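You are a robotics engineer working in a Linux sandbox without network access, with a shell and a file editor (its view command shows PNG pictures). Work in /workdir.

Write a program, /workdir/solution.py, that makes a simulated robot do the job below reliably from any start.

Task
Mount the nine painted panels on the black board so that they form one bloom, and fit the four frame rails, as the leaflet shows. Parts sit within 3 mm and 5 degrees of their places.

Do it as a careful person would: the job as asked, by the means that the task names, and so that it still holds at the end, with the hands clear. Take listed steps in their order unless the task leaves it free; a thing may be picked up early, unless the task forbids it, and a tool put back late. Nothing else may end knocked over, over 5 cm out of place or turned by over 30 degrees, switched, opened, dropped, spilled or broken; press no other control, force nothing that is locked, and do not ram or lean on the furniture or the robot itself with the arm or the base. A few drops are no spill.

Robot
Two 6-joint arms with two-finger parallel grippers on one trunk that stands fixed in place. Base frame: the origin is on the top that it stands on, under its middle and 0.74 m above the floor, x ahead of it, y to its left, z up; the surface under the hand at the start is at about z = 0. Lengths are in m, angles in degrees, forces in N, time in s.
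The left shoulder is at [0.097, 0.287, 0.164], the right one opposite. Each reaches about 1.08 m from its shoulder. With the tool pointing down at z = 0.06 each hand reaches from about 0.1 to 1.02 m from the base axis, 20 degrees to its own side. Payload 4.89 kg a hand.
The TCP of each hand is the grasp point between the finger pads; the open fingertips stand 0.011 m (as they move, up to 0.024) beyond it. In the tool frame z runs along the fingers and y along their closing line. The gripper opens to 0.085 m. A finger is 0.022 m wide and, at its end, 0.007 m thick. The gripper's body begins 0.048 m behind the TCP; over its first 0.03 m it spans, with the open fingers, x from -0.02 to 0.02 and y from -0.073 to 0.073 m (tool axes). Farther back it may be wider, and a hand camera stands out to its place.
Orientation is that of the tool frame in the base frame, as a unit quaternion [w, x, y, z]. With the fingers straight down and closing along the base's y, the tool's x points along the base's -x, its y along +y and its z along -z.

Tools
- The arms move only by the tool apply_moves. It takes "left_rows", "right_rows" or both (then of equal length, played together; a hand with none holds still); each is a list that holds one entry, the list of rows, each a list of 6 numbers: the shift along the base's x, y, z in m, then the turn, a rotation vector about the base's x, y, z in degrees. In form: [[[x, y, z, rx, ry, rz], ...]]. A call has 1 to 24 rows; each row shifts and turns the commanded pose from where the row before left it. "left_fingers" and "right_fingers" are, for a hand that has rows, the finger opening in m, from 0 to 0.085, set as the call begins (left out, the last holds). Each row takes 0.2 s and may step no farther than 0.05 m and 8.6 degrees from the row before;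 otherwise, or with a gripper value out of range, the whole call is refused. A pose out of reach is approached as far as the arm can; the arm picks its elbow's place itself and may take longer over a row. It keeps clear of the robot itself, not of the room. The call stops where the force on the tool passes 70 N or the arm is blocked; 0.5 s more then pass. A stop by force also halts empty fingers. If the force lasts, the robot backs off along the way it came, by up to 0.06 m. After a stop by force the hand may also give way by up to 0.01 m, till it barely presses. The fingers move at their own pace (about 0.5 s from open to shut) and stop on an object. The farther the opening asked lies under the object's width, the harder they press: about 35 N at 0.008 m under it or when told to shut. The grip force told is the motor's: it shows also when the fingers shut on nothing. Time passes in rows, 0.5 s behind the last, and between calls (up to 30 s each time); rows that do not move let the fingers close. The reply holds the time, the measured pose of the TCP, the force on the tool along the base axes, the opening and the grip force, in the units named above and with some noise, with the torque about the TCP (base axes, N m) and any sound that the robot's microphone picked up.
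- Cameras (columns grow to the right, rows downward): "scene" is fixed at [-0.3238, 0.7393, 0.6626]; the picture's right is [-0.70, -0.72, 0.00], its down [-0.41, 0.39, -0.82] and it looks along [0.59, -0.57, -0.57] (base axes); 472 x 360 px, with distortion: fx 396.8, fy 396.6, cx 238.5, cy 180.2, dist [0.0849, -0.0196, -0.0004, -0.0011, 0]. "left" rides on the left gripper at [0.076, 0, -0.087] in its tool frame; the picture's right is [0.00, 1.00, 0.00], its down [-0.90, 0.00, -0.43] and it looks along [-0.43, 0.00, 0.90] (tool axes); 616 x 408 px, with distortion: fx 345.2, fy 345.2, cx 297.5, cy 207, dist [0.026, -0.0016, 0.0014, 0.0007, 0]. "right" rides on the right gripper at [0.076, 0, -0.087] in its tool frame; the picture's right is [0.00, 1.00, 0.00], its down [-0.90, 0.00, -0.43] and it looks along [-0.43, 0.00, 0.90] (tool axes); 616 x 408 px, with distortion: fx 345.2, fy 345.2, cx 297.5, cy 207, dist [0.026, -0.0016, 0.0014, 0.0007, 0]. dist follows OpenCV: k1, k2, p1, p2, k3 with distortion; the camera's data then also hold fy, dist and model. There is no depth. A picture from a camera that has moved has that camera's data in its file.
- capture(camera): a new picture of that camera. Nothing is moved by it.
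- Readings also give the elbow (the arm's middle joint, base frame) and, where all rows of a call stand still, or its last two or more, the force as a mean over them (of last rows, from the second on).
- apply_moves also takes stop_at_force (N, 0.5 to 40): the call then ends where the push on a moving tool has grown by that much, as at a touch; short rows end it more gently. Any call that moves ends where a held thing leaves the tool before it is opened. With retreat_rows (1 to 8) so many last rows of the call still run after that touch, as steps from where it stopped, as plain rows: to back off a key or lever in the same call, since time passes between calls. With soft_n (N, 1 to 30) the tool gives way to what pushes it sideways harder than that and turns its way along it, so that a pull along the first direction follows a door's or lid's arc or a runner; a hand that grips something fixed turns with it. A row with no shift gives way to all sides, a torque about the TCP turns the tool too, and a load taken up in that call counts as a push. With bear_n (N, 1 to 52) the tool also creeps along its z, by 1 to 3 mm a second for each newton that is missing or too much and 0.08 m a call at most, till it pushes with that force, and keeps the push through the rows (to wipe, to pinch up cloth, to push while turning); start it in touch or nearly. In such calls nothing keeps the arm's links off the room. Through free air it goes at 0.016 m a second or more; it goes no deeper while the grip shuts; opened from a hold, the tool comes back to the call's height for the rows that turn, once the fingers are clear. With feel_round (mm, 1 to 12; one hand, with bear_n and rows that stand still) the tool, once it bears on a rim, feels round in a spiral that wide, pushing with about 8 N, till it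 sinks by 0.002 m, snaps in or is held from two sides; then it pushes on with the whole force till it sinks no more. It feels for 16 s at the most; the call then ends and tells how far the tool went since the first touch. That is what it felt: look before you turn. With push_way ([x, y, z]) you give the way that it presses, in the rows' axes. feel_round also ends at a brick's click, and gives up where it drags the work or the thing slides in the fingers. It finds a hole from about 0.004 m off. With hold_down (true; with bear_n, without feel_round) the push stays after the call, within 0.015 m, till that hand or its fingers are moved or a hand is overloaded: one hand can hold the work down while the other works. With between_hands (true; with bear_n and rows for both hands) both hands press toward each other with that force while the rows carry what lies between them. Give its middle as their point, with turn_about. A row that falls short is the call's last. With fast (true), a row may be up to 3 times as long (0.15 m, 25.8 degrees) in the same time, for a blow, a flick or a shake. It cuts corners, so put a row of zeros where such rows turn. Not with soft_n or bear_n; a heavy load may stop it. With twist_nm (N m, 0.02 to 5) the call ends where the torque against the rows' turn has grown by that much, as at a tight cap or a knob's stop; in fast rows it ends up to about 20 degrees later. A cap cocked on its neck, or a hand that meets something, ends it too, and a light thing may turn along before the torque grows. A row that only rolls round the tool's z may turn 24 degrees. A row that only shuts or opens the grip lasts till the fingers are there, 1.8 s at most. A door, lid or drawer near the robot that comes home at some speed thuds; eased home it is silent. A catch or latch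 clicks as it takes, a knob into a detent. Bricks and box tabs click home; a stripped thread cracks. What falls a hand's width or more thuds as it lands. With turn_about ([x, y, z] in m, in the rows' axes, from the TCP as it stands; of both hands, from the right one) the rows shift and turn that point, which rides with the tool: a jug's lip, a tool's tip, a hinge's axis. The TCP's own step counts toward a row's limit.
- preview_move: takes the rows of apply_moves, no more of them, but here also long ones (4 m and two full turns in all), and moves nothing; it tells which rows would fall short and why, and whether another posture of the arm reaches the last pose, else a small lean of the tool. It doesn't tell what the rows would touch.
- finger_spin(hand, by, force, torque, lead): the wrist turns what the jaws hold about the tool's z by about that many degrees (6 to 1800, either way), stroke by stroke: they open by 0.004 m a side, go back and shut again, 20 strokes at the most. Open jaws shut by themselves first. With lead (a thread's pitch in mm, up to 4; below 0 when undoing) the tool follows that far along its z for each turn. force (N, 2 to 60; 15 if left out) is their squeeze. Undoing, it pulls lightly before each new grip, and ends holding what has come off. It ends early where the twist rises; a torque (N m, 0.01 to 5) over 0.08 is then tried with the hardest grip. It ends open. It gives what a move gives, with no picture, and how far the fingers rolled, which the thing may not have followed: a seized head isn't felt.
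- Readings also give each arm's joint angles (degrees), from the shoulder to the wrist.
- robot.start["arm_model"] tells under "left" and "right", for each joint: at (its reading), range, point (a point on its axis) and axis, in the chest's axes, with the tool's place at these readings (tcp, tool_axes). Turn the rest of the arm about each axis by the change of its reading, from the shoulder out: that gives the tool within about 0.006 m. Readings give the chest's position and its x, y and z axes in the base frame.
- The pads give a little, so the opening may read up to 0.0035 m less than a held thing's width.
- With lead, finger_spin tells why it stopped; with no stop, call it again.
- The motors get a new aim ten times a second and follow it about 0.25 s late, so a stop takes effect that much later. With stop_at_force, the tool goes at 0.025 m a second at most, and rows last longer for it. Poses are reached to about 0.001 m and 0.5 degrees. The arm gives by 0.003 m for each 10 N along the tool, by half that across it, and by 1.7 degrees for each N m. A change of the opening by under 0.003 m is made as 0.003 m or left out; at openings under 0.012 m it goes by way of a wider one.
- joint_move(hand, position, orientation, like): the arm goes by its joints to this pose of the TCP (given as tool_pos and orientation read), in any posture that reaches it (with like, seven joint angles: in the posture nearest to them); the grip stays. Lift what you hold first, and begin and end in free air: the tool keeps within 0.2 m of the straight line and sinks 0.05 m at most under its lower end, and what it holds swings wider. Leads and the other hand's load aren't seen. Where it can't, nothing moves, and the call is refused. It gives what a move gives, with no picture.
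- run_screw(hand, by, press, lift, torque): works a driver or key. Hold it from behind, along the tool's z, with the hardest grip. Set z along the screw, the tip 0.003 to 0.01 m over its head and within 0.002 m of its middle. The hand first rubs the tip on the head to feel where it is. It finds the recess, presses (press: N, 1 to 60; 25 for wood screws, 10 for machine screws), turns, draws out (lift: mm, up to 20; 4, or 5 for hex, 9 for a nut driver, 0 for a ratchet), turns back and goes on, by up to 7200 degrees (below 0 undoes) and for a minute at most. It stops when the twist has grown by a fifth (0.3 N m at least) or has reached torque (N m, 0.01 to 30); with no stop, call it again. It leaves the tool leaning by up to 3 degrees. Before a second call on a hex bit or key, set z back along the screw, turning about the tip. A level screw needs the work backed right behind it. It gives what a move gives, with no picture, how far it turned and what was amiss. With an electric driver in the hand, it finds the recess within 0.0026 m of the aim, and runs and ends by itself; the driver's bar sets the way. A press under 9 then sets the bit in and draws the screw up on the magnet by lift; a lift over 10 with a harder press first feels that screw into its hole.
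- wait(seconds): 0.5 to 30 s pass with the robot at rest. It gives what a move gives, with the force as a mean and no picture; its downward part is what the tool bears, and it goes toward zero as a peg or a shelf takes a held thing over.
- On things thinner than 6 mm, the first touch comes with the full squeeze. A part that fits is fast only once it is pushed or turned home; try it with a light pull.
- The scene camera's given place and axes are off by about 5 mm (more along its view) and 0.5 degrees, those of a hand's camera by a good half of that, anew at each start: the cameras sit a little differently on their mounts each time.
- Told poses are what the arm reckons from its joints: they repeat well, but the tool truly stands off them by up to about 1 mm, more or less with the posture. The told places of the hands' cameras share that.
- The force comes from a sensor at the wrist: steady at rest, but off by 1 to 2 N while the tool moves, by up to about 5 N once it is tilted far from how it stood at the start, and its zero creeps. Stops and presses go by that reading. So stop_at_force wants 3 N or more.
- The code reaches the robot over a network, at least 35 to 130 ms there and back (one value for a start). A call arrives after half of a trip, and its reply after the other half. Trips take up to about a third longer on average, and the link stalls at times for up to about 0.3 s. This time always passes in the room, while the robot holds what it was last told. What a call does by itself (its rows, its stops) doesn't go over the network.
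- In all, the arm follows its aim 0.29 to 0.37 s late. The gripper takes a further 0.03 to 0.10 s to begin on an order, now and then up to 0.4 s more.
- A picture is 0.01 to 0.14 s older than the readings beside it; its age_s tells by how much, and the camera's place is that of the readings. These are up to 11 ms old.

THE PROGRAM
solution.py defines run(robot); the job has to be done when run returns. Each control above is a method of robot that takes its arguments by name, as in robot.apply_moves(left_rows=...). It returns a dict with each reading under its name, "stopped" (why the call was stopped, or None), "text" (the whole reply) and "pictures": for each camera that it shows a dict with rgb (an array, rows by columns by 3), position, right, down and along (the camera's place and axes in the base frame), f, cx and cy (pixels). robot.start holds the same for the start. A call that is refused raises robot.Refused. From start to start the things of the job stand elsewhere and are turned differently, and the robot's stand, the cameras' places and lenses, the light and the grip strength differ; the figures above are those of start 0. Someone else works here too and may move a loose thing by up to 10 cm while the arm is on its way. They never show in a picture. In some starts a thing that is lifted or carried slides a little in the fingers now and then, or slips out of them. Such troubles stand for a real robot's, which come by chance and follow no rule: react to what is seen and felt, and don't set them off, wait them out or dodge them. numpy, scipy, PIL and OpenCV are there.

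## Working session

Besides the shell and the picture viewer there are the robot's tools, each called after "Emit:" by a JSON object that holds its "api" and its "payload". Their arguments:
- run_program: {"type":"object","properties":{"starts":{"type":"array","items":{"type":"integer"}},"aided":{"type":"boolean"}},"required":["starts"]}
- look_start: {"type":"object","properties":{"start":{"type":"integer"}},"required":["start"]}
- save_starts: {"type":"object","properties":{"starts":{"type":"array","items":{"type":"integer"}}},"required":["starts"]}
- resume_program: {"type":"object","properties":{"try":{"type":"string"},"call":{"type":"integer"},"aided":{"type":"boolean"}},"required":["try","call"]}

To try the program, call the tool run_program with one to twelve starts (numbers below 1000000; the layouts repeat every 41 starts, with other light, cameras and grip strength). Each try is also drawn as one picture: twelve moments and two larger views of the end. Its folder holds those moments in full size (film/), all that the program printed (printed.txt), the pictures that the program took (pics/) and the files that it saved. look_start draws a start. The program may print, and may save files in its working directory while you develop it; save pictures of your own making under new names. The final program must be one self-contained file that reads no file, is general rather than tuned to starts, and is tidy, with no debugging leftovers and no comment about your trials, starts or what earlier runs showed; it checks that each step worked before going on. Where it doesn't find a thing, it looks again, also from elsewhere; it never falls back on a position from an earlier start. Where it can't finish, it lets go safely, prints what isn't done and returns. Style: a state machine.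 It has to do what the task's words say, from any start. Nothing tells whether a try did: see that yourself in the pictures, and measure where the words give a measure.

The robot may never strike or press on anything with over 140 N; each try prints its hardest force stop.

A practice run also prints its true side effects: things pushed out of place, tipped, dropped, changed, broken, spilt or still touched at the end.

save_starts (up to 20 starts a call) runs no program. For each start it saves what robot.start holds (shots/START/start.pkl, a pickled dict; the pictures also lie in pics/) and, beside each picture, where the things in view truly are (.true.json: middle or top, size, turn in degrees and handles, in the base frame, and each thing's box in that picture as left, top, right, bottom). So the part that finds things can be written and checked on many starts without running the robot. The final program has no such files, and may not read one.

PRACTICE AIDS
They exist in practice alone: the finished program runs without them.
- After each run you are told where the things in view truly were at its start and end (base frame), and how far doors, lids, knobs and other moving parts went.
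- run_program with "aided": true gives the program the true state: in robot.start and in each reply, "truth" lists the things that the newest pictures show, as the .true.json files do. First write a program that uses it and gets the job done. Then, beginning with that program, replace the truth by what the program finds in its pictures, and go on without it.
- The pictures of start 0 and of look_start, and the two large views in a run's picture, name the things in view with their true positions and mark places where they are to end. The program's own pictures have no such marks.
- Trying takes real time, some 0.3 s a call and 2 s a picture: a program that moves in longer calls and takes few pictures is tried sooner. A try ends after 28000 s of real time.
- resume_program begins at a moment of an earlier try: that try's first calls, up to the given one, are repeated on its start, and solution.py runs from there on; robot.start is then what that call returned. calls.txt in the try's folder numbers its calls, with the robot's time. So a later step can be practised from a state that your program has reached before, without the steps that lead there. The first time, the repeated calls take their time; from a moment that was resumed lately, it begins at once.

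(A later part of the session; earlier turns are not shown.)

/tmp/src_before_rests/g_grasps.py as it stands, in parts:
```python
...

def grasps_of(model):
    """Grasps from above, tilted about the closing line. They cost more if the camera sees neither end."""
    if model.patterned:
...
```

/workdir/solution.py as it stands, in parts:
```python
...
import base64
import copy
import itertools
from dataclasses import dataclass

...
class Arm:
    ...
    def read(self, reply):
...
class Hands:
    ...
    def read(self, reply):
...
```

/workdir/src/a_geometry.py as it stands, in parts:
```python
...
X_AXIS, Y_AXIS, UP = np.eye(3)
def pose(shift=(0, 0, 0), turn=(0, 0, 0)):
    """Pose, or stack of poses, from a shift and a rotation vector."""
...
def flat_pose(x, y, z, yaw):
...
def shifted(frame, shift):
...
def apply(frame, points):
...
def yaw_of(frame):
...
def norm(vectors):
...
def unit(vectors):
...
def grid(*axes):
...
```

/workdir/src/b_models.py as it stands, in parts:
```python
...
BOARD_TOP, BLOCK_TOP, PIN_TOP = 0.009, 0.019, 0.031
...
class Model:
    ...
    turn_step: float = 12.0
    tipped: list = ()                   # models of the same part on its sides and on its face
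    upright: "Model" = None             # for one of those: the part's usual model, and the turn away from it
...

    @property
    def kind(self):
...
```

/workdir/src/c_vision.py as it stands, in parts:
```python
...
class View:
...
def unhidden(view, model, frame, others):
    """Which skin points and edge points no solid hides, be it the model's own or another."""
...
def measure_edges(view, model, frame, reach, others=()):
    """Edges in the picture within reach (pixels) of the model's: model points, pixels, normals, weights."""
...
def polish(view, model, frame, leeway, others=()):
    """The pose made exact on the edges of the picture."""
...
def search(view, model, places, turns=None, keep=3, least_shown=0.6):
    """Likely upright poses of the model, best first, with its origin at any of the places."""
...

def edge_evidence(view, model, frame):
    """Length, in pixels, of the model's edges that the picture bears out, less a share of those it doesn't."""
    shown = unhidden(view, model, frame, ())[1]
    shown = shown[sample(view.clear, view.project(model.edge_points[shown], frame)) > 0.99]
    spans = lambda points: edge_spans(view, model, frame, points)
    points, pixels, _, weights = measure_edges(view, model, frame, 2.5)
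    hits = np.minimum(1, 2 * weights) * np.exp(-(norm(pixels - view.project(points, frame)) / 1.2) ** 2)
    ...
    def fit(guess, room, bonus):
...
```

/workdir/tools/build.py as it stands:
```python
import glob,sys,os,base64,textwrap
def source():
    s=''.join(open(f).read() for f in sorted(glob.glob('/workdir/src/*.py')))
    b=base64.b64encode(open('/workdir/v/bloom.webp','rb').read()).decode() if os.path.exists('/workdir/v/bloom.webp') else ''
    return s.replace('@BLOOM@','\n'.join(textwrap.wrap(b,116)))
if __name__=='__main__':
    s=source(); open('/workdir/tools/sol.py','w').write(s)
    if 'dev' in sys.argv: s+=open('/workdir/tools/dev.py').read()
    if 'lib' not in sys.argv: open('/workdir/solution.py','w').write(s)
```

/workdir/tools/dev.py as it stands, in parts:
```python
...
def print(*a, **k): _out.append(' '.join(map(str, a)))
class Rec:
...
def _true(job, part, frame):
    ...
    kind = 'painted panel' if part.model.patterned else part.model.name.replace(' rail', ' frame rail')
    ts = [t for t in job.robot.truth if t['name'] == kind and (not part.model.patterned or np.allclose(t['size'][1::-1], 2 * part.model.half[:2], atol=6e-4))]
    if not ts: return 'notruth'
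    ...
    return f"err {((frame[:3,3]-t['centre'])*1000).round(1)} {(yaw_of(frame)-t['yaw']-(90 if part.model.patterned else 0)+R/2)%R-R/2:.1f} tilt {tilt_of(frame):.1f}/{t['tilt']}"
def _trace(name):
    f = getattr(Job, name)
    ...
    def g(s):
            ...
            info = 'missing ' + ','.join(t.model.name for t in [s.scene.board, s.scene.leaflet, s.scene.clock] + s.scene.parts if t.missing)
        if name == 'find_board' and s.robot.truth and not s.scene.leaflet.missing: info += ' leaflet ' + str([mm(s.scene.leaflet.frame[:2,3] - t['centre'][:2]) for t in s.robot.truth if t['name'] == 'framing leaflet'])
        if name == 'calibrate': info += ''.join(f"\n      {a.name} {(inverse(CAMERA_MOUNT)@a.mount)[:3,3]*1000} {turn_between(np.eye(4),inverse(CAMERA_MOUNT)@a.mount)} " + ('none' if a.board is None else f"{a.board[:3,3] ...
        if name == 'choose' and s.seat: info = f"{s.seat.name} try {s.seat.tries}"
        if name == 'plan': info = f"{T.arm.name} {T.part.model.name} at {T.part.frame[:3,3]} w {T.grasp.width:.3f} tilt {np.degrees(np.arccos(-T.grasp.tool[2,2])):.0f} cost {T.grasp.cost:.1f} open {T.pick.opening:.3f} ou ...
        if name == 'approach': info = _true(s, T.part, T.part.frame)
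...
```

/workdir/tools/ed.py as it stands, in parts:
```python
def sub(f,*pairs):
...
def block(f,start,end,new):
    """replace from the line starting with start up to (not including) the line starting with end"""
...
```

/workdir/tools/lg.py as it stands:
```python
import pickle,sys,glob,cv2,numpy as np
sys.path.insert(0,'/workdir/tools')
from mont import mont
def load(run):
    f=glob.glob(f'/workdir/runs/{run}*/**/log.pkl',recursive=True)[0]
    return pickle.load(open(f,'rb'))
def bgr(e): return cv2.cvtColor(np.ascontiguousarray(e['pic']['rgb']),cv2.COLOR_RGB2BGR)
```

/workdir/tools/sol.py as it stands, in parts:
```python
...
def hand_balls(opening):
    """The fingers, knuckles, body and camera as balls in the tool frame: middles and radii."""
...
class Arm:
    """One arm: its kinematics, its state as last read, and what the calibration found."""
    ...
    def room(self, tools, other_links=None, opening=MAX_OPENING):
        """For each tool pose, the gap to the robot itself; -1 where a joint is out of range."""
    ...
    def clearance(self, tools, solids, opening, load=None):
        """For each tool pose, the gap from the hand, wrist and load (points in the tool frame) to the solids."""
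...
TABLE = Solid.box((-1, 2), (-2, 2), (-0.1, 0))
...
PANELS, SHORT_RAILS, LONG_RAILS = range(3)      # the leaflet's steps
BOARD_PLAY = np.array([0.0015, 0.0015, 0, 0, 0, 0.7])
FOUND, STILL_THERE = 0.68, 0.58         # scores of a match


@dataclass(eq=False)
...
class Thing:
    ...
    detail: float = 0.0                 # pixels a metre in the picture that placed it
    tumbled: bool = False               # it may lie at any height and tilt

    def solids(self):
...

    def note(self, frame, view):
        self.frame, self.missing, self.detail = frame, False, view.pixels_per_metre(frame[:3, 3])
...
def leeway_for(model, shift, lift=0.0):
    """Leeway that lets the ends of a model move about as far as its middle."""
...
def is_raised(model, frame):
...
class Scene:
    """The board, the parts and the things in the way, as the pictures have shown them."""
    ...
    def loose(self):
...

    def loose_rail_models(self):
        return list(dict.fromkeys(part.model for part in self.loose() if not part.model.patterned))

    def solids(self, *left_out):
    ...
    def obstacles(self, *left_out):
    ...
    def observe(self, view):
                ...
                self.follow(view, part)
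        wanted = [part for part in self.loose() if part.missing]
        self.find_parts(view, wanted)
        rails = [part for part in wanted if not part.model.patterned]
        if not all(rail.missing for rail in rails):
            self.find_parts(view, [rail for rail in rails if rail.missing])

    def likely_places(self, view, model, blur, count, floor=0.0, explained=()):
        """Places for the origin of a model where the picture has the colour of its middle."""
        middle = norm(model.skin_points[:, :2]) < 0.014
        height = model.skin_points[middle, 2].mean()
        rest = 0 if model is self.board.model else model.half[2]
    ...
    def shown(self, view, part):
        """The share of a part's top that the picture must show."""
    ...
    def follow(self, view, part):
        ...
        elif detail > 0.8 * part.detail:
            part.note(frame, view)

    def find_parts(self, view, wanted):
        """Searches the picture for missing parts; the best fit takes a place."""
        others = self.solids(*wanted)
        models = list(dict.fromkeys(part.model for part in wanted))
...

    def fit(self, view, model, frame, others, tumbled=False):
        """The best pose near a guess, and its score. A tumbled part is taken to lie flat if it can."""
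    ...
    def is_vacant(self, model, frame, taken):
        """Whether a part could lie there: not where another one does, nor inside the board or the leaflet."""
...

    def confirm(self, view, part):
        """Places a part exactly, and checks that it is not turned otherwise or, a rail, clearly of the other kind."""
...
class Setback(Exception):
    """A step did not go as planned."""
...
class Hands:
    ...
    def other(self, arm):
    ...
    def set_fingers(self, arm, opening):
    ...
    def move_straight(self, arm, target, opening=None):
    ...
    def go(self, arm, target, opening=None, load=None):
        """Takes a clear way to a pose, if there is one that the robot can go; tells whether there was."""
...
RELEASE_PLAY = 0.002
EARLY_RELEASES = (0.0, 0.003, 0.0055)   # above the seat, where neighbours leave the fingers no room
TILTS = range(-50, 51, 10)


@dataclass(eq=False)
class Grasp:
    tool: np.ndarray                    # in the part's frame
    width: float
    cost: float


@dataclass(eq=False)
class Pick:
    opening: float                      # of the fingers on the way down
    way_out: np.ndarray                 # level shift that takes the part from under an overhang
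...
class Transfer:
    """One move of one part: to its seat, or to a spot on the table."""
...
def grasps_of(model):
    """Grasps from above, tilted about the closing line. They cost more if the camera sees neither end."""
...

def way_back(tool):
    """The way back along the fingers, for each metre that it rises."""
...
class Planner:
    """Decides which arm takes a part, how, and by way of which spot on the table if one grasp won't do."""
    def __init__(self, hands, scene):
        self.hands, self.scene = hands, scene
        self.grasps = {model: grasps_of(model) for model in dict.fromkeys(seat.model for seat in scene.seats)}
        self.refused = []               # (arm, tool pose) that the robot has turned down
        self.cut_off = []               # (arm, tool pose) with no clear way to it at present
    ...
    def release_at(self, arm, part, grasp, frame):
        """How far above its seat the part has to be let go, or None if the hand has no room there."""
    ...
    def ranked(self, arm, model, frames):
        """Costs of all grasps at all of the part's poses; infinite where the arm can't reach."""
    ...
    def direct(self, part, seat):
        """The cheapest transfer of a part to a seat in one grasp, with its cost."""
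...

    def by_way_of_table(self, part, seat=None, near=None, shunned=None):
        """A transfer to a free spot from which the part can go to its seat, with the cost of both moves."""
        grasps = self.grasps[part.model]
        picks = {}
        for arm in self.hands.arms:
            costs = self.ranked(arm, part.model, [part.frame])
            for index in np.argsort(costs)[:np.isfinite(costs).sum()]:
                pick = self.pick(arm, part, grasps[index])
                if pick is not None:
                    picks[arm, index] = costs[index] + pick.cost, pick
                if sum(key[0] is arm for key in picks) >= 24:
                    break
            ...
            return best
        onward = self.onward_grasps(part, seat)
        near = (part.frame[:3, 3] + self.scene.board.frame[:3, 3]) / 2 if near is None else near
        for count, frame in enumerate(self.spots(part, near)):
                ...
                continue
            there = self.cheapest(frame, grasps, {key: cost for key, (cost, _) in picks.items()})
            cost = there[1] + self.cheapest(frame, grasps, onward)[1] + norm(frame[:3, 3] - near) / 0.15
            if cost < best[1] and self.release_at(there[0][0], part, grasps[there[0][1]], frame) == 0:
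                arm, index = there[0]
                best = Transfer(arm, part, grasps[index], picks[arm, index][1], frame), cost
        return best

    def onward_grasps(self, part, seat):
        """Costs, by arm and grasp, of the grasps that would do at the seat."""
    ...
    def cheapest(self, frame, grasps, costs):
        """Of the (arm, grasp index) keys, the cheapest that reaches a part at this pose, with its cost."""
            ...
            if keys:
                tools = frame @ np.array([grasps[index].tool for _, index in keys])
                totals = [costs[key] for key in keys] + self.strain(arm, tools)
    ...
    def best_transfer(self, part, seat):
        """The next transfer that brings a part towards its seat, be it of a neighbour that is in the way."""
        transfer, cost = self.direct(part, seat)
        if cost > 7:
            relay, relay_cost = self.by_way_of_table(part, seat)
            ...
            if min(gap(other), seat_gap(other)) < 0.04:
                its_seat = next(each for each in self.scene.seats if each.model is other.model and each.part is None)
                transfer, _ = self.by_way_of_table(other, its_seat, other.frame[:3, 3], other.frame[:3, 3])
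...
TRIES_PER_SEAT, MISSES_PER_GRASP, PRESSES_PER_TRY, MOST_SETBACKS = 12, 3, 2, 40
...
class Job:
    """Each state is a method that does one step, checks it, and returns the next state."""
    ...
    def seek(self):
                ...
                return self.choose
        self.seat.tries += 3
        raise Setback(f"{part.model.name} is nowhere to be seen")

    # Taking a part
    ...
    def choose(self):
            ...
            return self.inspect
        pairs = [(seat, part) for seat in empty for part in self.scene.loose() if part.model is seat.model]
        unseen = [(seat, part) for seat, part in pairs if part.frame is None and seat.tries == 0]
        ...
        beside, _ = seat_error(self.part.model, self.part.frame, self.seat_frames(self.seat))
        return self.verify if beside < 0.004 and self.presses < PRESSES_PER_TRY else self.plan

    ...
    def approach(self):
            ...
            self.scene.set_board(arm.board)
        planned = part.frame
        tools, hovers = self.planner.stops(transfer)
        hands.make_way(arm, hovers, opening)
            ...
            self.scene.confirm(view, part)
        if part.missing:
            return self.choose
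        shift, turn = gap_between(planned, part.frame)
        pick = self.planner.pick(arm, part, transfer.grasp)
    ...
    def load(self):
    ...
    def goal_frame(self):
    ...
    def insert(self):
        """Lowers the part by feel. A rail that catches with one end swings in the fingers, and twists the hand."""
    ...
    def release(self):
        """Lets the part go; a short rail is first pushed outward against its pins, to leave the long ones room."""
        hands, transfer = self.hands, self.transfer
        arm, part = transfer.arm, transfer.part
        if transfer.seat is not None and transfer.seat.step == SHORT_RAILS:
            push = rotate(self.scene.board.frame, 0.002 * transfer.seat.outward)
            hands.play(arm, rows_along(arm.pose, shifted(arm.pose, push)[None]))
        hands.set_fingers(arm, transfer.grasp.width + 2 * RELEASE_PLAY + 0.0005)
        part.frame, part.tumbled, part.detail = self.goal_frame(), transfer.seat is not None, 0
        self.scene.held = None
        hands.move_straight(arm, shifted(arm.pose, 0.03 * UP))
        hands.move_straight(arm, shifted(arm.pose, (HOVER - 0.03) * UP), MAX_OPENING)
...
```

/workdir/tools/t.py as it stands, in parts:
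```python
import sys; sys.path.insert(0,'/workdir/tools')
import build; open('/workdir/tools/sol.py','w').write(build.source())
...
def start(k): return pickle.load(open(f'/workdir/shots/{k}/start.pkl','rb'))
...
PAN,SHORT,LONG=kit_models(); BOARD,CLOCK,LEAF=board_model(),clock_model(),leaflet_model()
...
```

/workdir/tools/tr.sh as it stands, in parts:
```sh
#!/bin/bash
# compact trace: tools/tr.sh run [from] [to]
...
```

```bash
cd /workdir && cat > /tmp/e.py <<'EOF'
import sys; sys.path.insert(0,'/workdir/tools')
from ed import *
sub('c_vision','''def edge_evidence(view, model, frame):''','''def edge_evidence(view, model, frame, others=()):''',
'''    shown = unhidden(view, model, frame, ())[1]
''','''    shown = unhidden(view, model, frame, others)[1]
''',
'measure_edges(view, model, frame, 2.5)','measure_edges(view, model, frame, 2.5, others)')
sub('e_scene',
'''    tumbled: bool = False               # it may lie at any height and tilt
''','''    tumbled: bool = False               # it may lie at any height and tilt, and on any face
    evidence: dict = field(default_factory=dict)        # for a rail: how well the pictures bear out each model
''',
'''    def note(self, frame, view):''','''    def frame_as(self, model):
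        return shifted(self.frame, (model.half[2] - self.model.half[2]) * UP)

    def note(self, frame, view):''',
'''    def loose_rail_models(self):
        return list(dict.fromkeys(part.model for part in self.loose() if not part.model.patterned))
''','''    def missing(self):
        return [part for part in self.loose() if part.missing]

    def rail_kinds(self):
        return [seat.model for seat in self.seats if seat.part is None and seat.step != PANELS]

    def guises(self, part):
        """The models that may show a part: a rail may be of either kind, and what has tumbled may be tipped."""
        kinds = [part.model.kind] if part.model.patterned else dict.fromkeys(self.rail_kinds())
        return [model for kind in kinds for model in [kind] + kind.tipped * part.tumbled]
''',
'''        wanted = [part for part in self.loose() if part.missing]
        self.find_parts(view, wanted)
        rails = [part for part in wanted if not part.model.patterned]
        if not all(rail.missing for rail in rails):
            self.find_parts(view, [rail for rail in rails if rail.missing])
''','''        wanted = self.missing()
        self.find_parts(view, [model.kind for part in wanted for model in self.guises(part)])
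        if any(not part.missing and not part.model.patterned for part in wanted):
            self.find_parts(view, self.rail_kinds())        # a rail that lies close beside one just found
        self.find_parts(view, [model for part in wanted for model in part.model.kind.tipped])
''',
'''        middle = norm(model.skin_points[:, :2]) < 0.014
''','''        radii = np.where(model.skin_normals[:, 2] > 0.5, norm(model.skin_points[:, :2]), np.inf)
        middle = radii < max(0.014, radii.min() + 0.004)
''',
'''            part.note(frame, view)

    def find_parts''','''            part.note(frame, view)
        if not part.missing and not part.model.patterned and np.ptp(sorted(part.evidence.values())[-2:]) < CERTAIN:
            self.weigh(view, part)

    def find_parts''',
'''FOUND, STILL_THERE = 0.68, 0.58         # scores of a match
''','''FOUND, STILL_THERE = 0.68, 0.58         # scores of a match
UPRIGHT_ODDS, CERTAIN = 40, 150         # of edge evidence
''')
block('e_scene','    def find_parts(self','    def fit(self','''    def find_parts(self, view, models):
        """Searches the picture for missing parts in these guises; the best fit takes a place."""
        wanted = self.missing()
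        others = self.solids(*wanted)
        known = [part for part in self.parts if not part.missing]
        rails = [solid for part in known if not part.model.patterned for solid in part.solids()]
        kin = lambda model: [part for part in self.missing() if model in self.guises(part)]
        fits = []
        for model in filter(kin, dict.fromkeys(models)):
            tumbled = any(part.tumbled for part in kin(model))
            guesses = [part.frame for part in wanted if part.model is model and part.frame is not None
                       and self.shown(view, part) > 0.65]
            for floor in (0, BLOCK_TOP, PIN_TOP)[:3 if tumbled else 1]:
                if model.patterned and model is model.kind:
                    guesses += search(view, model, self.likely_places(view, model, 0.008, 600, floor), None, 3, 0.85)
                else:
                    places = self.likely_places(view, model, 0.003, 600, floor, rails if floor == 0 else ())
                    guesses += search(view, model, places, None, 8 if model is model.kind else 4, 0.85)
            fits += [(*self.fit(view, model, frame, others, tumbled), model) for frame in guesses]
        taken = [part.frame for part in known]
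        for frame, score, model in sorted(fits, key=lambda fit: -fit[1]):
            if score > FOUND and self.is_vacant(model, frame, taken):
                taken.append(frame)
                shift = lambda part: 9 if part.frame is None else norm(part.frame[:3, 3] - frame[:3, 3])
                part = min(kin(model), key=shift, default=None)
                if part is not None:
                    part.model, part.evidence = model, {}
                    part.note(frame, view)
        for part in wanted:
            if not part.missing and not part.model.patterned:
                self.weigh(view, part)

    def weigh(self, view, rail):
        """Adds what a picture tells of a rail's kind and of the face that it lies on, and sorts the rails anew."""
        others = self.solids(rail)
        for model in self.guises(rail):
            frame, _ = self.fit(view, model, rail.frame_as(model), others, rail.tumbled)
            evidence = edge_evidence(view, model, self.exact(view, model, frame, others), others)
            rail.evidence[model] = rail.evidence.get(model, 0) + evidence + UPRIGHT_ODDS * (model is model.kind)
        rails = [part for part in self.loose() if not part.model.patterned]

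        def likeliest(part, kind):
            return max((part.evidence.get(model, 0), -index, model)
                       for index, model in enumerate(self.guises(part)) if model.kind is kind)

        sortings = [list(map(likeliest, rails, kinds)) for kinds in itertools.permutations(self.rail_kinds())]
        for part, (_, _, model) in zip(rails, max(sortings, key=lambda sorting: sum(each[0] for each in sorting))):
            part.frame, part.model = None if part.frame is None else part.frame_as(model), model

''')
block('e_scene','    def confirm(self',None,'''    def exact(self, view, model, frame, others):
        leeway = leeway_for(model, 0.002, 0.003 * is_raised(model, frame)) + [0, 0, 0.0002, 0, 0, 0]
        return polish(view, model, frame, leeway, others)

    def confirm(self, view, part):
        """Places a part exactly; a panel is also tried in other turns, and on other faces if it has tumbled."""
        others = self.solids(part)
        guesses = [(part.model, part.frame)]
        if part.model.patterned:
            guesses = [(model, part.frame_as(model) @ pose(turn=turn * UP))
                       for model in self.guises(part) for turn in (0, 90, 180, 270)]
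        fits = [(*self.fit(view, model, frame, others, part.tumbled), model) for model, frame in guesses]
        frame, score, model = max(fits, key=lambda fit: fit[1])
        if score > FOUND:
            part.frame, part.model = frame, model
        part.frame = self.exact(view, part.model, part.frame, others)
''')
sub('b_models','    tipped: list = ()                   # models','    tipped: list = field(default_factory=list)      # models')
EOF
python3 /tmp/e.py; grep -n "tipped: list" -A3 src/b_models.py
```

```text
45:    tipped: list = field(default_factory=list)      # models of the same part on its sides and on its face
46-    upright: "Model" = None             # for one of those: the part's usual model, and the turn away from it
47-    turn: np.ndarray = None
48-
```

```bash
cd /workdir && cat > /tmp/e.py <<'EOF'
import sys; sys.path.insert(0,'/workdir/tools')
from ed import *
block('b_models','    tipped: list = field','    @property','''    tipped: list = field(default_factory=list)      # models of the same part on its sides and on its face
    upright: "Model" = None                         # for one of those: the part's usual model,
    turn: np.ndarray = None                         # and the turn away from it

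''')
sub('g_grasps',
'''TILTS = range(-50, 51, 10)
''','''TILTS = range(-50, 51, 10)
RAIL_ROLL = 35                          # as far as the table lets the fingers roll a rail; they then draw it over
''',
'''    width: float
    cost: float


@dataclass(eq=False)
class Pick''','''    width: float
    cost: float
    roll: np.ndarray = field(default_factory=pose)      # how the part is moved from level when it is set down


@dataclass(eq=False)
class Pick''',
'''def way_back(tool):''','''def righting_grasps(model):
    """Grasps with which a tipped part is set down a quarter turn nearer to upright, or on the way there."""
    corners, grasps = grid(*np.c_[-model.half, model.half]), []
    for grasp, way in itertools.product(grasps_of(model), (-1, 1)):
        axis, angle = (grasp.tool[:3, 1], 90) if model.patterned else (X_AXIS, RAIL_ROLL)
        roll = pose(turn=way * angle * axis)
        rights_it = (pose(turn=way * 90 * axis) @ model.turn)[2, 2] > model.turn[2, 2] + 0.5
        if rights_it and (roll @ grasp.tool)[2, 2] < -0.6:
            rise = -model.half[2] - apply(roll, corners)[:, 2].min()
            grasps.append(Grasp(grasp.tool, grasp.width, grasp.cost, shifted(roll, rise * UP)))
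    return grasps


def way_back(tool):''',
'''        self.grasps = {model: grasps_of(model) for model in dict.fromkeys(seat.model for seat in scene.seats)}
''','''        kinds = dict.fromkeys(seat.model for seat in scene.seats)
        self.grasps = {kind: grasps_of(kind) for kind in kinds}
        self.grasps.update({model: righting_grasps(model) for kind in kinds for model in kind.tipped})
''',
'''    def by_way_of_table(self, part, seat=None, near=None, shunned=None):
        """A transfer to a free spot from which the part can go to its seat, with the cost of both moves."""
        grasps = self.grasps[part.model]
''','''    def by_way_of_table(self, part, seat, near=None, shunned=None):
        """A transfer to a free spot from which the part can go to its seat, with the cost of both moves."""
        grasps, is_upright = self.grasps[part.model], part.model is seat.model
''',
'''            costs = self.ranked(arm, part.model, [part.frame])
            for index in np.argsort(costs)[:np.isfinite(costs).sum()]:
                pick = self.pick(arm, part, grasps[index])
''','''            costs = self.ranked(arm, part.model, [part.frame])
            for index in np.argsort(costs)[:np.isfinite(costs).sum()]:
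                grasp = grasps[index]
                is_high_enough = arm.clearance((part.frame @ grasp.roll @ grasp.tool)[None], [TABLE], grasp.width) > 0.002
                pick = self.pick(arm, part, grasp) if is_upright or is_high_enough else None
''',
'''        onward = self.onward_grasps(part, seat)
''','''        onward = self.onward_grasps(part, seat) if is_upright else None
''',
'''            there = self.cheapest(frame, grasps, {key: cost for key, (cost, _) in picks.items()})
            cost = there[1] + self.cheapest(frame, grasps, onward)[1] + norm(frame[:3, 3] - near) / 0.15
            if cost < best[1] and self.release_at(there[0][0], part, grasps[there[0][1]], frame) == 0:
                arm, index = there[0]
                best = Transfer(arm, part, grasps[index], picks[arm, index][1], frame), cost
''','''            key, cost = self.cheapest(frame, grasps, {key: cost for key, (cost, _) in picks.items()})
            cost += norm(frame[:3, 3] - near) / 0.15 + (self.cheapest(frame, grasps, onward)[1] if is_upright else 0)
            if cost < best[1]:
                arm, grasp = key[0], grasps[key[1]]
                if self.release_at(arm, part, grasp, frame @ grasp.roll) == 0:
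                    best = Transfer(arm, part, grasp, picks[key][1], frame @ grasp.roll), cost
''',
'''frame @ np.array([grasps[index].tool for _, index in keys])''','''frame @ np.array([grasps[index].roll @ grasps[index].tool for _, index in keys])''',
'''        transfer, cost = self.direct(part, seat)
''','''        transfer, cost = self.direct(part, seat) if part.model is seat.model else (None, np.inf)
''',
'''its_seat = next(each for each in self.scene.seats if each.model is other.model and each.part is None)''',
'''its_seat = next(each for each in self.scene.seats if each.model is other.model.kind and not each.part)''')
sub('h_job',
'if part.model is seat.model]','if part.model.kind is seat.model]',
'''        return self.verify if beside < 0.004 and self.presses < PRESSES_PER_TRY else self.plan''',
'''        is_on_seat = beside < 0.004 and self.part.model is self.seat.model
        return self.verify if is_on_seat and self.presses < PRESSES_PER_TRY else self.plan''',
'''        planned = part.frame
''','''        planned, model = part.frame, part.model
''',
'''        if part.missing:
            return self.choose
        shift, turn''','''        if part.missing or part.model is not model:
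            return self.choose
        shift, turn''',
'''        """Lets the part go; a short rail is first pushed outward against its pins, to leave the long ones room."""
        hands, transfer = self.hands, self.transfer
        arm, part = transfer.arm, transfer.part
''','''        """Lets the part go; a short rail is first pushed outward against its pins, to leave the long ones room."""
        hands, transfer = self.hands, self.transfer
        arm, part = transfer.arm, transfer.part
        was_tipped = part.model is not part.model.kind
''',
'''        part.frame, part.tumbled, part.detail = self.goal_frame(), transfer.seat is not None, 0
        self.scene.held = None
''','''        part.frame, part.detail, self.scene.held = self.goal_frame(), 0, None
        part.tumbled, part.missing = was_tipped or transfer.seat is not None, was_tipped
        if was_tipped and not part.model.patterned:
            hands.move_straight(arm, shifted(arm.pose, 0.016 * unit(part.frame[:3, 2] * [1, 1, 0]) + 0.003 * UP))
''')
EOF
python3 /tmp/e.py; cat > tools/x.py <<'EOF'
from t import *
for m in [PAN[2,0],PAN[1,1],SHORT,LONG]:
    for k,g in enumerate(m.tipped):
        G=righting_grasps(g); a=Arm('left',start(0)); f=flat_pose(.4,.3,g.half[2],0)
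        c=np.array([a.clearance((f@x.roll@x.tool)[None],[TABLE],x.width+.004)[0] for x in G]); c0=np.array([a.clearance((f@x.tool)[None],[TABLE],x.width+.004)[0] for x in G])
        ok=(c>.0003)&(c0>.0018)
        print(m.name,k,g.half*2,len(G),ok.sum(),np.sort([x.cost for x,o in zip(G,ok) if o])[:4], (np.sort(c)[-3:]*1000).round(1))
t=time.time(); sc=Scene([Arm(h,start(0)) for h in('left','right')]); print(time.time()-t); P=Planner(None,sc); print(time.time()-t)
EOF
python3 tools/x.py
```

```text
panel 7 0 [0.033 0.018 0.038] 24 13 [4.583 5.    5.    5.583] [ 9.1 11.9 11.9]
panel 7 1 [0.033 0.018 0.038] 24 13 [4.583 5.    5.    5.583] [ 9.1 11.9 11.9]
panel 7 2 [0.018 0.038 0.033] 24 13 [4.583 5.    5.    5.583] [ 9.2 12.  12. ]
panel 7 3 [0.018 0.038 0.033] 24 13 [4.583 5.    5.    5.583] [ 9.2 12.  12. ]
panel 7 4 [0.033 0.038 0.018] 96 92 [4. 4. 4. 4.] [21.9 21.9 21.9]
panel 5 0 [0.054 0.018 0.058] 24 13 [4.583 5.    5.    5.583] [ 9.4 12.2 12.2]
panel 5 1 [0.054 0.018 0.058] 24 13 [4.583 5.    5.    5.583] [ 9.4 12.2 12.2]
panel 5 2 [0.018 0.058 0.054] 24 14 [4.    4.583 5.    5.   ] [ 9.5 12.3 12.3]
panel 5 3 [0.018 0.058 0.054] 24 14 [4.    4.583 5.    5.   ] [ 9.5 12.3 12.3]
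panel 5 4 [0.054 0.058 0.018] 96 84 [4. 4. 4. 4.] [32.2 32.2 32.2]
short rail 0 [0.214 0.022 0.018] 540 322 [2.273 2.273 2.632 2.632] [4.4 4.4 4.4]
short rail 1 [0.214 0.022 0.018] 540 310 [2.273 2.273 2.632 2.632] [4.4 4.4 4.4]
short rail 2 [0.214 0.018 0.022] 1080 1052 [1.439 1.439 1.439 1.439] [7.6 7.6 7.6]
long rail 0 [0.228 0.022 0.018] 540 322 [2.184 2.184 2.522 2.522] [4.4 4.4 4.4]
long rail 1 [0.228 0.022 0.018] 540 310 [2.184 2.184 2.522 2.522] [4.4 4.4 4.4]
long rail 2 [0.228 0.018 0.022] 1080 1052 [1.351 1.351 1.351 1.351] [7.6 7.6 7.6]
0.08471965789794922
2.050726890563965
```

```bash
cd /workdir && cat > /tmp/e.py <<'EOF'
import sys; sys.path.insert(0,'/workdir/tools')
from ed import *
block('g_grasps','def righting_grasps','def way_back','''def righting_grasps(model):
    """Grasps with which a tipped part is set down a quarter turn nearer to upright, or on the way there."""
    corners, grasps = grid(*np.c_[-model.half, model.half]), []
    for grasp, way in itertools.product(grasps_of(model), (-1, 1)):
        axis, angle = (grasp.tool[:3, 1], 90) if model.patterned else (X_AXIS, RAIL_ROLL)
        if (pose(turn=way * 90 * axis) @ model.turn)[2, 2] > model.turn[2, 2] + 0.5:
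            roll = pose(turn=way * angle * axis)
            roll = shifted(roll, (-model.half[2] - apply(roll, corners)[:, 2].min()) * UP)
            tool, (middles, radii) = roll @ grasp.tool, hand_balls(grasp.width + 2 * RELEASE_PLAY)
            if tool[2, 2] < -0.6 and (apply(tool, middles)[:, 2] - radii).min() > 0.001 - model.half[2]:
                grasps.append(Grasp(grasp.tool, grasp.width, grasp.cost, roll))
    return grasps


''')
sub('g_grasps','''                grasp = grasps[index]
                is_high_enough = arm.clearance((part.frame @ grasp.roll @ grasp.tool)[None], [TABLE], grasp.width) > 0.002
                pick = self.pick(arm, part, grasp) if is_upright or is_high_enough else None
''','''                pick = self.pick(arm, part, grasps[index])
''')
sub('h_job','0.016 * unit(part.frame','0.018 * unit(part.frame')
EOF
python3 /tmp/e.py; python3 tools/x.py; python3 tools/build.py dev; tools/tr.sh 023_start436 70 100; sed -n 86,94p runs/023_start436/calls.txt | cut -c1-150
```

```text
panel 7 0 [0.033 0.018 0.038] 13 13 [4.583 5.    5.    5.583] [ 9.1 11.9 11.9]
panel 7 1 [0.033 0.018 0.038] 13 13 [4.583 5.    5.    5.583] [ 9.1 11.9 11.9]
panel 7 2 [0.018 0.038 0.033] 13 13 [4.583 5.    5.    5.583] [ 9.2 12.  12. ]
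panel 7 3 [0.018 0.038 0.033] 13 13 [4.583 5.    5.    5.583] [ 9.2 12.  12. ]
panel 7 4 [0.033 0.038 0.018] 88 88 [4. 4. 4. 4.] [21.9 21.9 21.9]
panel 5 0 [0.054 0.018 0.058] 13 13 [4.583 5.    5.    5.583] [ 9.4 12.2 12.2]
panel 5 1 [0.054 0.018 0.058] 13 13 [4.583 5.    5.    5.583] [ 9.4 12.2 12.2]
panel 5 2 [0.018 0.058 0.054] 13 13 [4.583 5.    5.    5.583] [ 9.5 12.3 12.3]
panel 5 3 [0.018 0.058 0.054] 13 13 [4.583 5.    5.    5.583] [ 9.5 12.3 12.3]
panel 5 4 [0.054 0.058 0.018] 96 84 [4. 4. 4. 4.] [32.2 32.2 32.2]
short rail 0 [0.214 0.022 0.018] 270 264 [2.273 2.273 2.632 2.632] [4.4 4.4 4.4]
short rail 1 [0.214 0.022 0.018] 270 260 [2.273 2.273 2.632 2.632] [4.4 4.4 4.4]
short rail 2 [0.214 0.018 0.022] 1080 1052 [1.439 1.439 1.439 1.439] [7.6 7.6 7.6]
long rail 0 [0.228 0.022 0.018] 270 264 [2.184 2.184 2.522 2.522] [4.4 4.4 4.4]
long rail 1 [0.228 0.022 0.018] 270 260 [2.184 2.184 2.522 2.522] [4.4 4.4 4.4]
long rail 2 [0.228 0.018 0.022] 1080 1052 [1.351 1.351 1.351 1.351] [7.6 7.6 7.6]
0.07892942428588867
3.8966407775878906
 76 139s plan>approach left panel 7 at [0.211 0.244 0.009] w 0.038 tilt 10 cost 1.0 open 0.060 out 0.000 rel 0.0 SEAT
 76 147s approach>grasp err [-0.3 -0.4 -0.2] -0.2 tilt 0.0/0
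 82 153s grasp>lift w 0.0380 F [0. 0. 0.3]
 STOP 88 stopped in row 6 (left hand): the held thing left the tool; the commanded pose is now the measured one
carry: the left arm did not get through: stopped in row 6 (left hand): the held thing left the tool; the commanded pose is now the measured one
 88 157s recover>let_go 
 88 160s let_go>choose 
 90 160s choose>seek panel 7 try 1
seek: panel 7 is nowhere to be seen
86 154.7 s apply_moves
87 154.9 s preview_move
88 156.7 s apply_moves
89 158.4 s apply_moves
90 159.8 s apply_moves
91 159.9 s preview_move
92 162.3 s apply_moves
93 163.4 s wait
94 163.5 s capture
```

```bash
cd /workdir && cat > /tmp/e.py <<'EOF'
import sys; sys.path.insert(0,'/workdir/tools')
from ed import *
sub('a_geometry','import copy\n','import copy\nimport functools\n')
sub('g_grasps','def grasps_of(model):','def box_grasps(model):',
'itertools.product(grasps_of(model), (-1, 1))','itertools.product(box_grasps(model), (-1, 1))',
'def way_back(tool):','''@functools.lru_cache(maxsize=None)
def grasps_of(model):
    return box_grasps(model) if model is model.kind else righting_grasps(model)


def way_back(tool):''',
'''        kinds = dict.fromkeys(seat.model for seat in scene.seats)
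        self.grasps = {kind: grasps_of(kind) for kind in kinds}
        self.grasps.update({model: righting_grasps(model) for kind in kinds for model in kind.tipped})
''','')
import re
p='/workdir/src/g_grasps.py'; s=open(p).read(); s=re.sub(r'self\.grasps\[([\w.]+)\]',r'grasps_of(\1)',s); open(p,'w').write(s)
EOF
python3 /tmp/e.py; grep -n "grasps_of\|self.grasps" src/*.py; python3 tools/build.py dev && python3 -c "
import ast;ast.parse(open('/workdir/solution.py').read())"
```

```text
src/g_grasps.py:77:def grasps_of(model):
src/g_grasps.py:162:        grasps = grasps_of(model)
src/g_grasps.py:177:                options += [(cost, arm, place, grasp) for cost, grasp in zip(costs, grasps_of(part.model))]
src/g_grasps.py:230:        grasps, is_upright = grasps_of(part.model), part.model is seat.model
src/g_grasps.py:260:        grasps, result = grasps_of(part.model), {}
```

Emit:
{"api": "resume_program", "payload": {"try": "023_start436", "call": 90, "aided": true}}

```text
start 436: the program crashed; ended at 160 s after 0 calls; force stops 0; side effects: none; picture: runs/024_start436/film.png
truly, at the start (base frame, m): painted panel middle [0.54, 0.292, 0.009], turned 102.0 degrees; painted panel middle [0.209, 0.434, 0.009], turned -45.0 degrees; painted panel middle [0.321, 0.266, 0.009], turned 146.0 degrees; painted panel middle [0.434, 0.213, 0.009], turned 42.0 degrees; painted panel middle [0.214, 0.318, 0.009], turned 167.0 degrees; painted panel middle [0.123, 0.145, 0.009], turned -108.0 degrees; painted panel middle [0.211, 0.245, 0.009], turned 36.0 degrees; painted panel middle [0.583, 0.397, 0.009], turned -58.0 degrees; painted panel middle [0.453, 0.329, 0.009], turned -84.0 degrees; short frame rail middle [0.28, -0.132, 0.011],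 turned -1.0 degrees; long frame rail middle [0.36, -0.197, 0.011], turned 0.0 degrees; short frame rail middle [0.236, -0.251, 0.011], turned -5.0 degrees; long frame rail middle [0.332, -0.295, 0.011], turned 0.0 degrees; framing leaflet middle [0.637, -0.064, 0.133], turned -83.0 degrees; back board middle [0.332, 0.03, 0.016], turned -90.0 degrees; poured clock face middle [0.337, -0.43, 0.034], turned -70.0 degrees
truly, at the end (base frame, m): painted panel middle [0.54, 0.292, 0.009], turned 102.0 degrees; painted panel middle [0.209, 0.434, 0.009], turned -45.0 degrees; painted panel middle [0.321, 0.266, 0.009], turned 146.0 degrees; painted panel middle [0.434, 0.213, 0.009], turned 42.0 degrees; painted panel middle [0.214, 0.318, 0.009], turned 167.0 degrees; painted panel middle [0.123, 0.145, 0.009], turned -108.0 degrees; painted panel middle [0.238, 0.203, 0.019], turned 44.0 degrees; painted panel middle [0.583, 0.397, 0.009], turned -58.0 degrees; painted panel middle [0.453, 0.329, 0.009], turned -84.0 degrees; short frame rail middle [0.28, -0.132, 0.011], turned -1.0 degrees; long frame rail middle [0.36, -0.197, 0.011], turned 0.0 degrees; short frame rail middle [0.236, -0.251, 0.011], turned -5.0 degrees; long frame rail middle [0.332, -0.295, 0.011], turned 0.0 degrees; back board middle [0.332, 0.03, 0.016], turned -90.0 degrees; poured clock face middle [0.337, -0.43, 0.034], turned -70.0 degrees; drying puck middle [0.337, -0.43, 0.015], turned -90.0 degrees
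Traceback (most recent call last):
  File "solution.py", line 2340, in run
    rec = Rec(robot); _job = Job(rec)
                             ~~~^^^^^
  File "solution.py", line 1854, in __init__
    arms = [Arm(name, robot.start) for name in ("left", "right")]
            ~~~^^^^^^^^^^^^^^^^^^^
  File "solution.py", line 812, in __init__
    self.mount = inverse(self.pose) @ camera_pose(start["pictures"][name])      # refined by calibration
                                                  ~~~~~~~~~~~~~~~~~^^^^^^
KeyError: 'left'
```

```bash
cd /workdir && cat > /tmp/e.py <<'EOF'
import sys; sys.path.insert(0,'/workdir/tools')
from ed import *
sub('h_job','''        self.seat.tries += 3
        raise Setback(f"{part.model.name} is nowhere''','''        self.seat.tries += 3
        part.tumbled = True
        raise Setback(f"{part.model.name} is nowhere''')
sub('tools/dev','''    rec = Rec(robot); _job = Job(rec)
''','''    if 'left' not in (robot.start.get('pictures') or {}) or 'right' not in robot.start['pictures']:
        robot.start['pictures'] = {c: robot.capture(camera=c)['pictures'][c] for c in ('left', 'right')}
    rec = Rec(robot); _job = Job(rec)
''')
sub('tools/build','''    if 'lib' not in''','''    if 'drop' in sys.argv: s+=open('/workdir/tools/drop.py').read()
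    if 'lib' not in''')
sub('tools/dev','''{T.part.model.name} at''','''{_nm(T.part.model)} at''',
'''def _trace(name):''','''def _nm(m): return m.name + ('' if m is m.kind else f' TIPPED{m.kind.tipped.index(m)}')
def _trace(name):''',
'''        if name == 'find_board' and s.robot.truth''','''        if name == 'seek' and not s.part.missing: info += f' | {_nm(s.part.model)} {s.part.frame[:3,3]} yaw {yaw_of(s.part.frame):.0f} ' + _true(s, s.part, s.part.frame)
        if name in ('survey', 'seek'): info += ' | ' + ' '.join(p.model.name[0] + str([round(x) for x in p.evidence.values()]) for p in s.scene.loose() if not p.model.patterned)
        if name == 'find_board' and s.robot.truth''',
'''2 * part.model.half[:2], atol''','''2 * part.model.kind.half[:2], atol''')
EOF
python3 /tmp/e.py
cat > tools/drop.py <<'EOF'

# ================= dev scenario: let parts fall on purpose, tilted, so that they tumble
_dropped = []
_carry = Job.carry
def carry(s):
    T = s.transfer; arm, part = T.arm, T.part
    rng = np.random.default_rng(int(abs(s.robot.start['left_tool_pos'][0]) * 1e5) + len(_dropped))
    if part in _dropped or T.seat is None or (part.model.patterned and sum(p.model.patterned for p in _dropped) >= 4):
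        return _carry(s)
    _dropped.append(part)
    for _ in range(30):
        over = rng.random() < OVER_BOARD
        here = s.scene.board.frame[:3, 3] + [*rng.uniform(-0.09, 0.09, 2), 0] if over else arm.pose[:3, 3] + [*rng.uniform(-0.04, 0.04, 2), 0]
        axis = arm.pose[:3, 1] if part.model.patterned else (arm.pose @ s.grip)[:3, 0]
        tool = pose(turn=axis * rng.choice([-1, 1]) * rng.uniform(*ANGLES)) @ arm.pose
        tool[:3, 3] = [here[0], here[1], rng.uniform(0.085, 0.11)]
        if arm.room(tool[None])[0] > 0.01 and arm.clearance(tool[None], s.scene.obstacles(), 0.085, s.load())[0] > 0.005 and s.hands.go(arm, tool, load=s.load()):
            s.hands.set_fingers(arm, 0.085)
            print('   DROPPED', part.model.name, 'over board' if over else '')
            raise Setback('dropped')
    return _carry(s)
Job.carry = carry
OVER_BOARD, ANGLES = 0.0, (35, 60)
EOF
python3 tools/build.py dev
```

```text
(no output)
```

Emit:
{"api": "resume_program", "payload": {"try": "023_start436", "call": 90, "aided": true}}

```text
start 436: the program ran to its end; ended at 1147 s after 571 calls; force stops 0; side effects: none; picture: runs/025_start436/film.png
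truly, at the start (base frame, m): painted panel middle [0.54, 0.292, 0.009], turned 102.0 degrees; painted panel middle [0.209, 0.434, 0.009], turned -45.0 degrees; painted panel middle [0.321, 0.266, 0.009], turned 146.0 degrees; painted panel middle [0.434, 0.213, 0.009], turned 42.0 degrees; painted panel middle [0.214, 0.318, 0.009], turned 167.0 degrees; painted panel middle [0.123, 0.145, 0.009], turned -108.0 degrees; painted panel middle [0.211, 0.245, 0.009], turned 36.0 degrees; painted panel middle [0.583, 0.397, 0.009], turned -58.0 degrees; painted panel middle [0.453, 0.329, 0.009], turned -84.0 degrees; short frame rail middle [0.28, -0.132, 0.011], turned -1.0 degrees; long frame rail middle [0.36, -0.197, 0.011], turned 0.0 degrees; short frame rail middle [0.236, -0.251, 0.011], turned -5.0 degrees; long frame rail middle [0.332, -0.295, 0.011], turned 0.0 degrees; framing leaflet middle [0.637, -0.064, 0.133], turned -83.0 degrees; back board middle [0.332, 0.03, 0.016], turned -90.0 degrees; poured clock face middle [0.337, -0.43, 0.034], turned -70.0 degrees
truly, at the end (base frame, m): painted panel middle [0.387, 0.094, 0.018], turned -90.0 degrees; painted panel middle [0.387, 0.034, 0.018], turned -90.0 degrees; painted panel middle [0.388, -0.031, 0.018], turned -89.0 degrees; painted panel middle [0.327, 0.094, 0.018], turned -90.0 degrees; painted panel middle [0.327, 0.034, 0.018], turned -90.0 degrees; painted panel middle [0.327, -0.031, 0.018], turned -90.0 degrees; painted panel middle [0.271, 0.094, 0.018], turned -90.0 degrees; painted panel middle [0.272, 0.034, 0.018], turned -89.0 degrees; painted panel middle [0.272, -0.031, 0.018], turned -90.0 degrees; short frame rail middle [0.332, -0.076, 0.02], turned 0.0 degrees; long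 frame rail middle [0.43, 0.03, 0.02], turned 90.0 degrees; short frame rail middle [0.332, 0.135, 0.02], turned 0.0 degrees; long frame rail middle [0.234, 0.029, 0.02], turned 90.0 degrees; back board middle [0.332, 0.029, 0.016], turned -90.0 degrees; framing leaflet middle [0.637, -0.064, 0.133], turned -83.0 degrees
569 calls 1147.0 s; misses 0 presses 0 | seek: panel 7 is nowhere to be seen / grasp: the fingers did not close on panel 1 / plan: no way to take panel 7 to its seat / align: panel 7 has swung too far in the fingers / All panels and rails are seated.
```

```bash
cd /workdir && W=230 tools/tr.sh 025 0 420 | grep -v "insert>\|grasp>lift\|check_entry>release\|align>insert" | head -70
```

```text
 2 178s cpu 8.8 find_board>calibrate missing clock face,panel 6,panel 7,short rail,short rail,long rail,long rail leaflet [array([-4.6, 0.4])]
 10 290s cpu33.1 calibrate>survey missing clock face,panel 6,panel 7,short rail,short rail,long rail,long rail
 left [1.874 1.857 -0.507] [0.173 0.175 0.374] [331.742 29.86 -0.] [-0. -0. -0.029]
 right [1.367 -1.924 0.919] [-0.075 -0.369 -0.132] [332.002 29.603 -0.] [-0. -0. -0.055]
 68 357s cpu18.7 survey>choose missing panel 7 | l[657, 902] l[481, 893] s[528, 164] s[351, 229]
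 96 357s choose>seek panel 7 try 0
seek: panel 7 is nowhere to be seen
 173 486s recover>let_go 
 173 486s let_go>choose 
 173 486s plan>approach left panel 1 at [0.54 0.292 0.009] w 0.043 tilt 0 cost 0.0 open 0.065 out 0.000 rel 0.0 SEAT
 173 497s cpu 1.9 approach>grasp err [0. 0.1 -0.2] 0.7 tilt 0.0/0
grasp: the fingers did not close on panel 1
 183 504s recover>let_go 
 183 507s let_go>choose 
 185 507s choose>seek panel 1 try 1
 185 513s cpu 3.1 seek>choose missing panel 7 | panel 1 [0.628 0.272 0.009] yaw -171 err [-0.1 0.2 -0.] 0.7 tilt 0.0/0 | l[657, 902] l[481, 893] s[528, 164] s[936, 651]
 189 513s plan>approach left panel 1 at [0.628 0.272 0.009] w 0.043 tilt 0 cost 0.0 open 0.065 out 0.000 rel 0.0 SEAT
 189 523s cpu 1.4 approach>grasp err [-0.1 0.2 -0.2] 0.4 tilt 0.0/0
 214 559s cpu 8.2 verify>choose panel 1 err [-0.6 -0.5 -0.1] 0.1 tilt 0.4/0 | off [0.1 -0.3 -0.1] [0.2 0.3 0.2] max 0.5 0.1
 216 559s plan>approach left panel 3 at [0.321 0.265 0.009] w 0.048 tilt 0 cost 0.0 open 0.070 out 0.000 rel 0.0 SEAT
 216 577s approach>grasp err [-0.3 -0.2 -0.2] -0.4 tilt 0.0/0
 240 606s verify>choose panel 3 err [-0.2 -0.3 0.1] -0.3 tilt 0.6/0 | off [-0.5 0.3 0.1] [-0.4 -0.4 -0.] max 0.7 0.4
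 242 606s plan>approach left panel 9 at [0.454 0.329 0.009] w 0.048 tilt 0 cost 0.0 open 0.070 out 0.000 rel 0.0 SEAT
 242 612s approach>grasp err [0.1 -0.3 -0.2] -0.6 tilt 0.0/0
 264 637s verify>choose panel 9 err [0.1 -0.6 0.1] -0.0 tilt 0.5/0 | off [-0.3 0. 0.1] [-0. -0.5 0.] max 0.4 0.2
 266 637s plan>approach left panel 4 at [0.434 0.213 0.009] w 0.038 tilt 0 cost 0.0 open 0.060 out 0.000 rel 0.0 SEAT
 266 645s approach>grasp err [-0.6 -0.7 -0.2] -0.1 tilt 0.0/0
 289 673s verify>choose panel 4 err [-0.5 0.5 0.] 0.1 tilt 0.4/0 | off [-0.5 0.3 0.] [-0.4 -0. 0.3] max 0.8 0.2
 291 673s plan>approach left panel 6 at [0.124 0.144 0.009] w 0.048 tilt 0 cost 0.0 open 0.070 out 0.000 rel 0.0 SEAT
 291 678s approach>grasp err [0.4 -0.3 -0.4] 0.0 tilt 0.0/0
 313 703s verify>choose panel 6 err [0.1 0.2 -0.] -0.3 tilt 0.8/0 | off [-0.5 -0.2 -0.] [-0.6 -0.5 -0.2] max 0.7 0.5
 315 703s plan>approach left panel 2 at [0.209 0.433 0.009] w 0.043 tilt 30 cost 4.4 open 0.065 out 0.000 rel 0.0 SEAT
 315 712s approach>grasp err [-0.4 -0.4 -0.3] 0.4 tilt 0.0/0
 339 740s verify>choose panel 2 err [0. -0.3 0.1] -0.2 tilt 1.7/0 | off [0.1 0.3 0.1] [-1.7 -0.2 0.1] max 0.6 1.1
 341 740s plan>approach left panel 8 at [0.583 0.397 0.009] w 0.033 tilt 0 cost 0.0 open 0.055 out 0.000 rel 0.0 SEAT
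 341 746s approach>grasp err [-0.6 0.6 -0.2] -0.1 tilt 0.0/0
 363 772s verify>choose panel 8 err [-0.2 0. 0.2] 0.1 tilt 0.3/0 | off [0.3 -0.5 0.2] [-0.2 -0.3 0.3] max 0.8 0.4
 365 772s plan>approach left panel 5 at [0.214 0.318 0.009] w 0.054 tilt 20 cost 2.6 open 0.076 out 0.000 rel 0.0055 SEAT
 365 779s approach>grasp err [-0.3 0.1 -0.2] -0.0 tilt 0.0/0
 387 807s verify>choose panel 5 err [-0.4 -0.2 0.4] -0.1 tilt 0.8/0 | off [-0.3 -0.2 0.4] [0.3 -0.7 0.] max 0.4 1.0
plan: no way to take panel 7 to its seat
 389 807s recover>let_go 
 389 807s let_go>choose 
 389 807s choose>seek panel 7 try 6
 389 831s cpu20.9 seek>choose missing | panel 7 TIPPED0 [0.238 0.203 0.019] yaw 132 err [-0.3 0.5 -0.] -2.0 tilt 0.0/90 | l[657, 902] l[481, 893] s[528, 164] s[936, 651]
 398 831s cpu 1.5 plan>approach left panel 7 TIPPED0 at [0.238 0.203 0.019] w 0.033 tilt 50 cost 5.0 open 0.055 out 0.000 rel 0.0 RELAY [0.23 0.209 0.009]
 398 855s cpu 4.1 approach>grasp err [-1.4 -1.2 0.3] 0.3 tilt 8.5/90
align: panel 7 has swung too far in the fingers
 415 878s recover>let_go 
 415 887s let_go>choose 
 418 887s choose>seek panel 7 try 7
 418 892s cpu 1.6 seek>choose missing | panel 7 [0.231 0.209 0.009] yaw 121 err [0.1 -0. -0.] -0.2 tilt 0.0/0 | l[657, 902] l[481, 893] s[528, 164] s[936, 651]
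```

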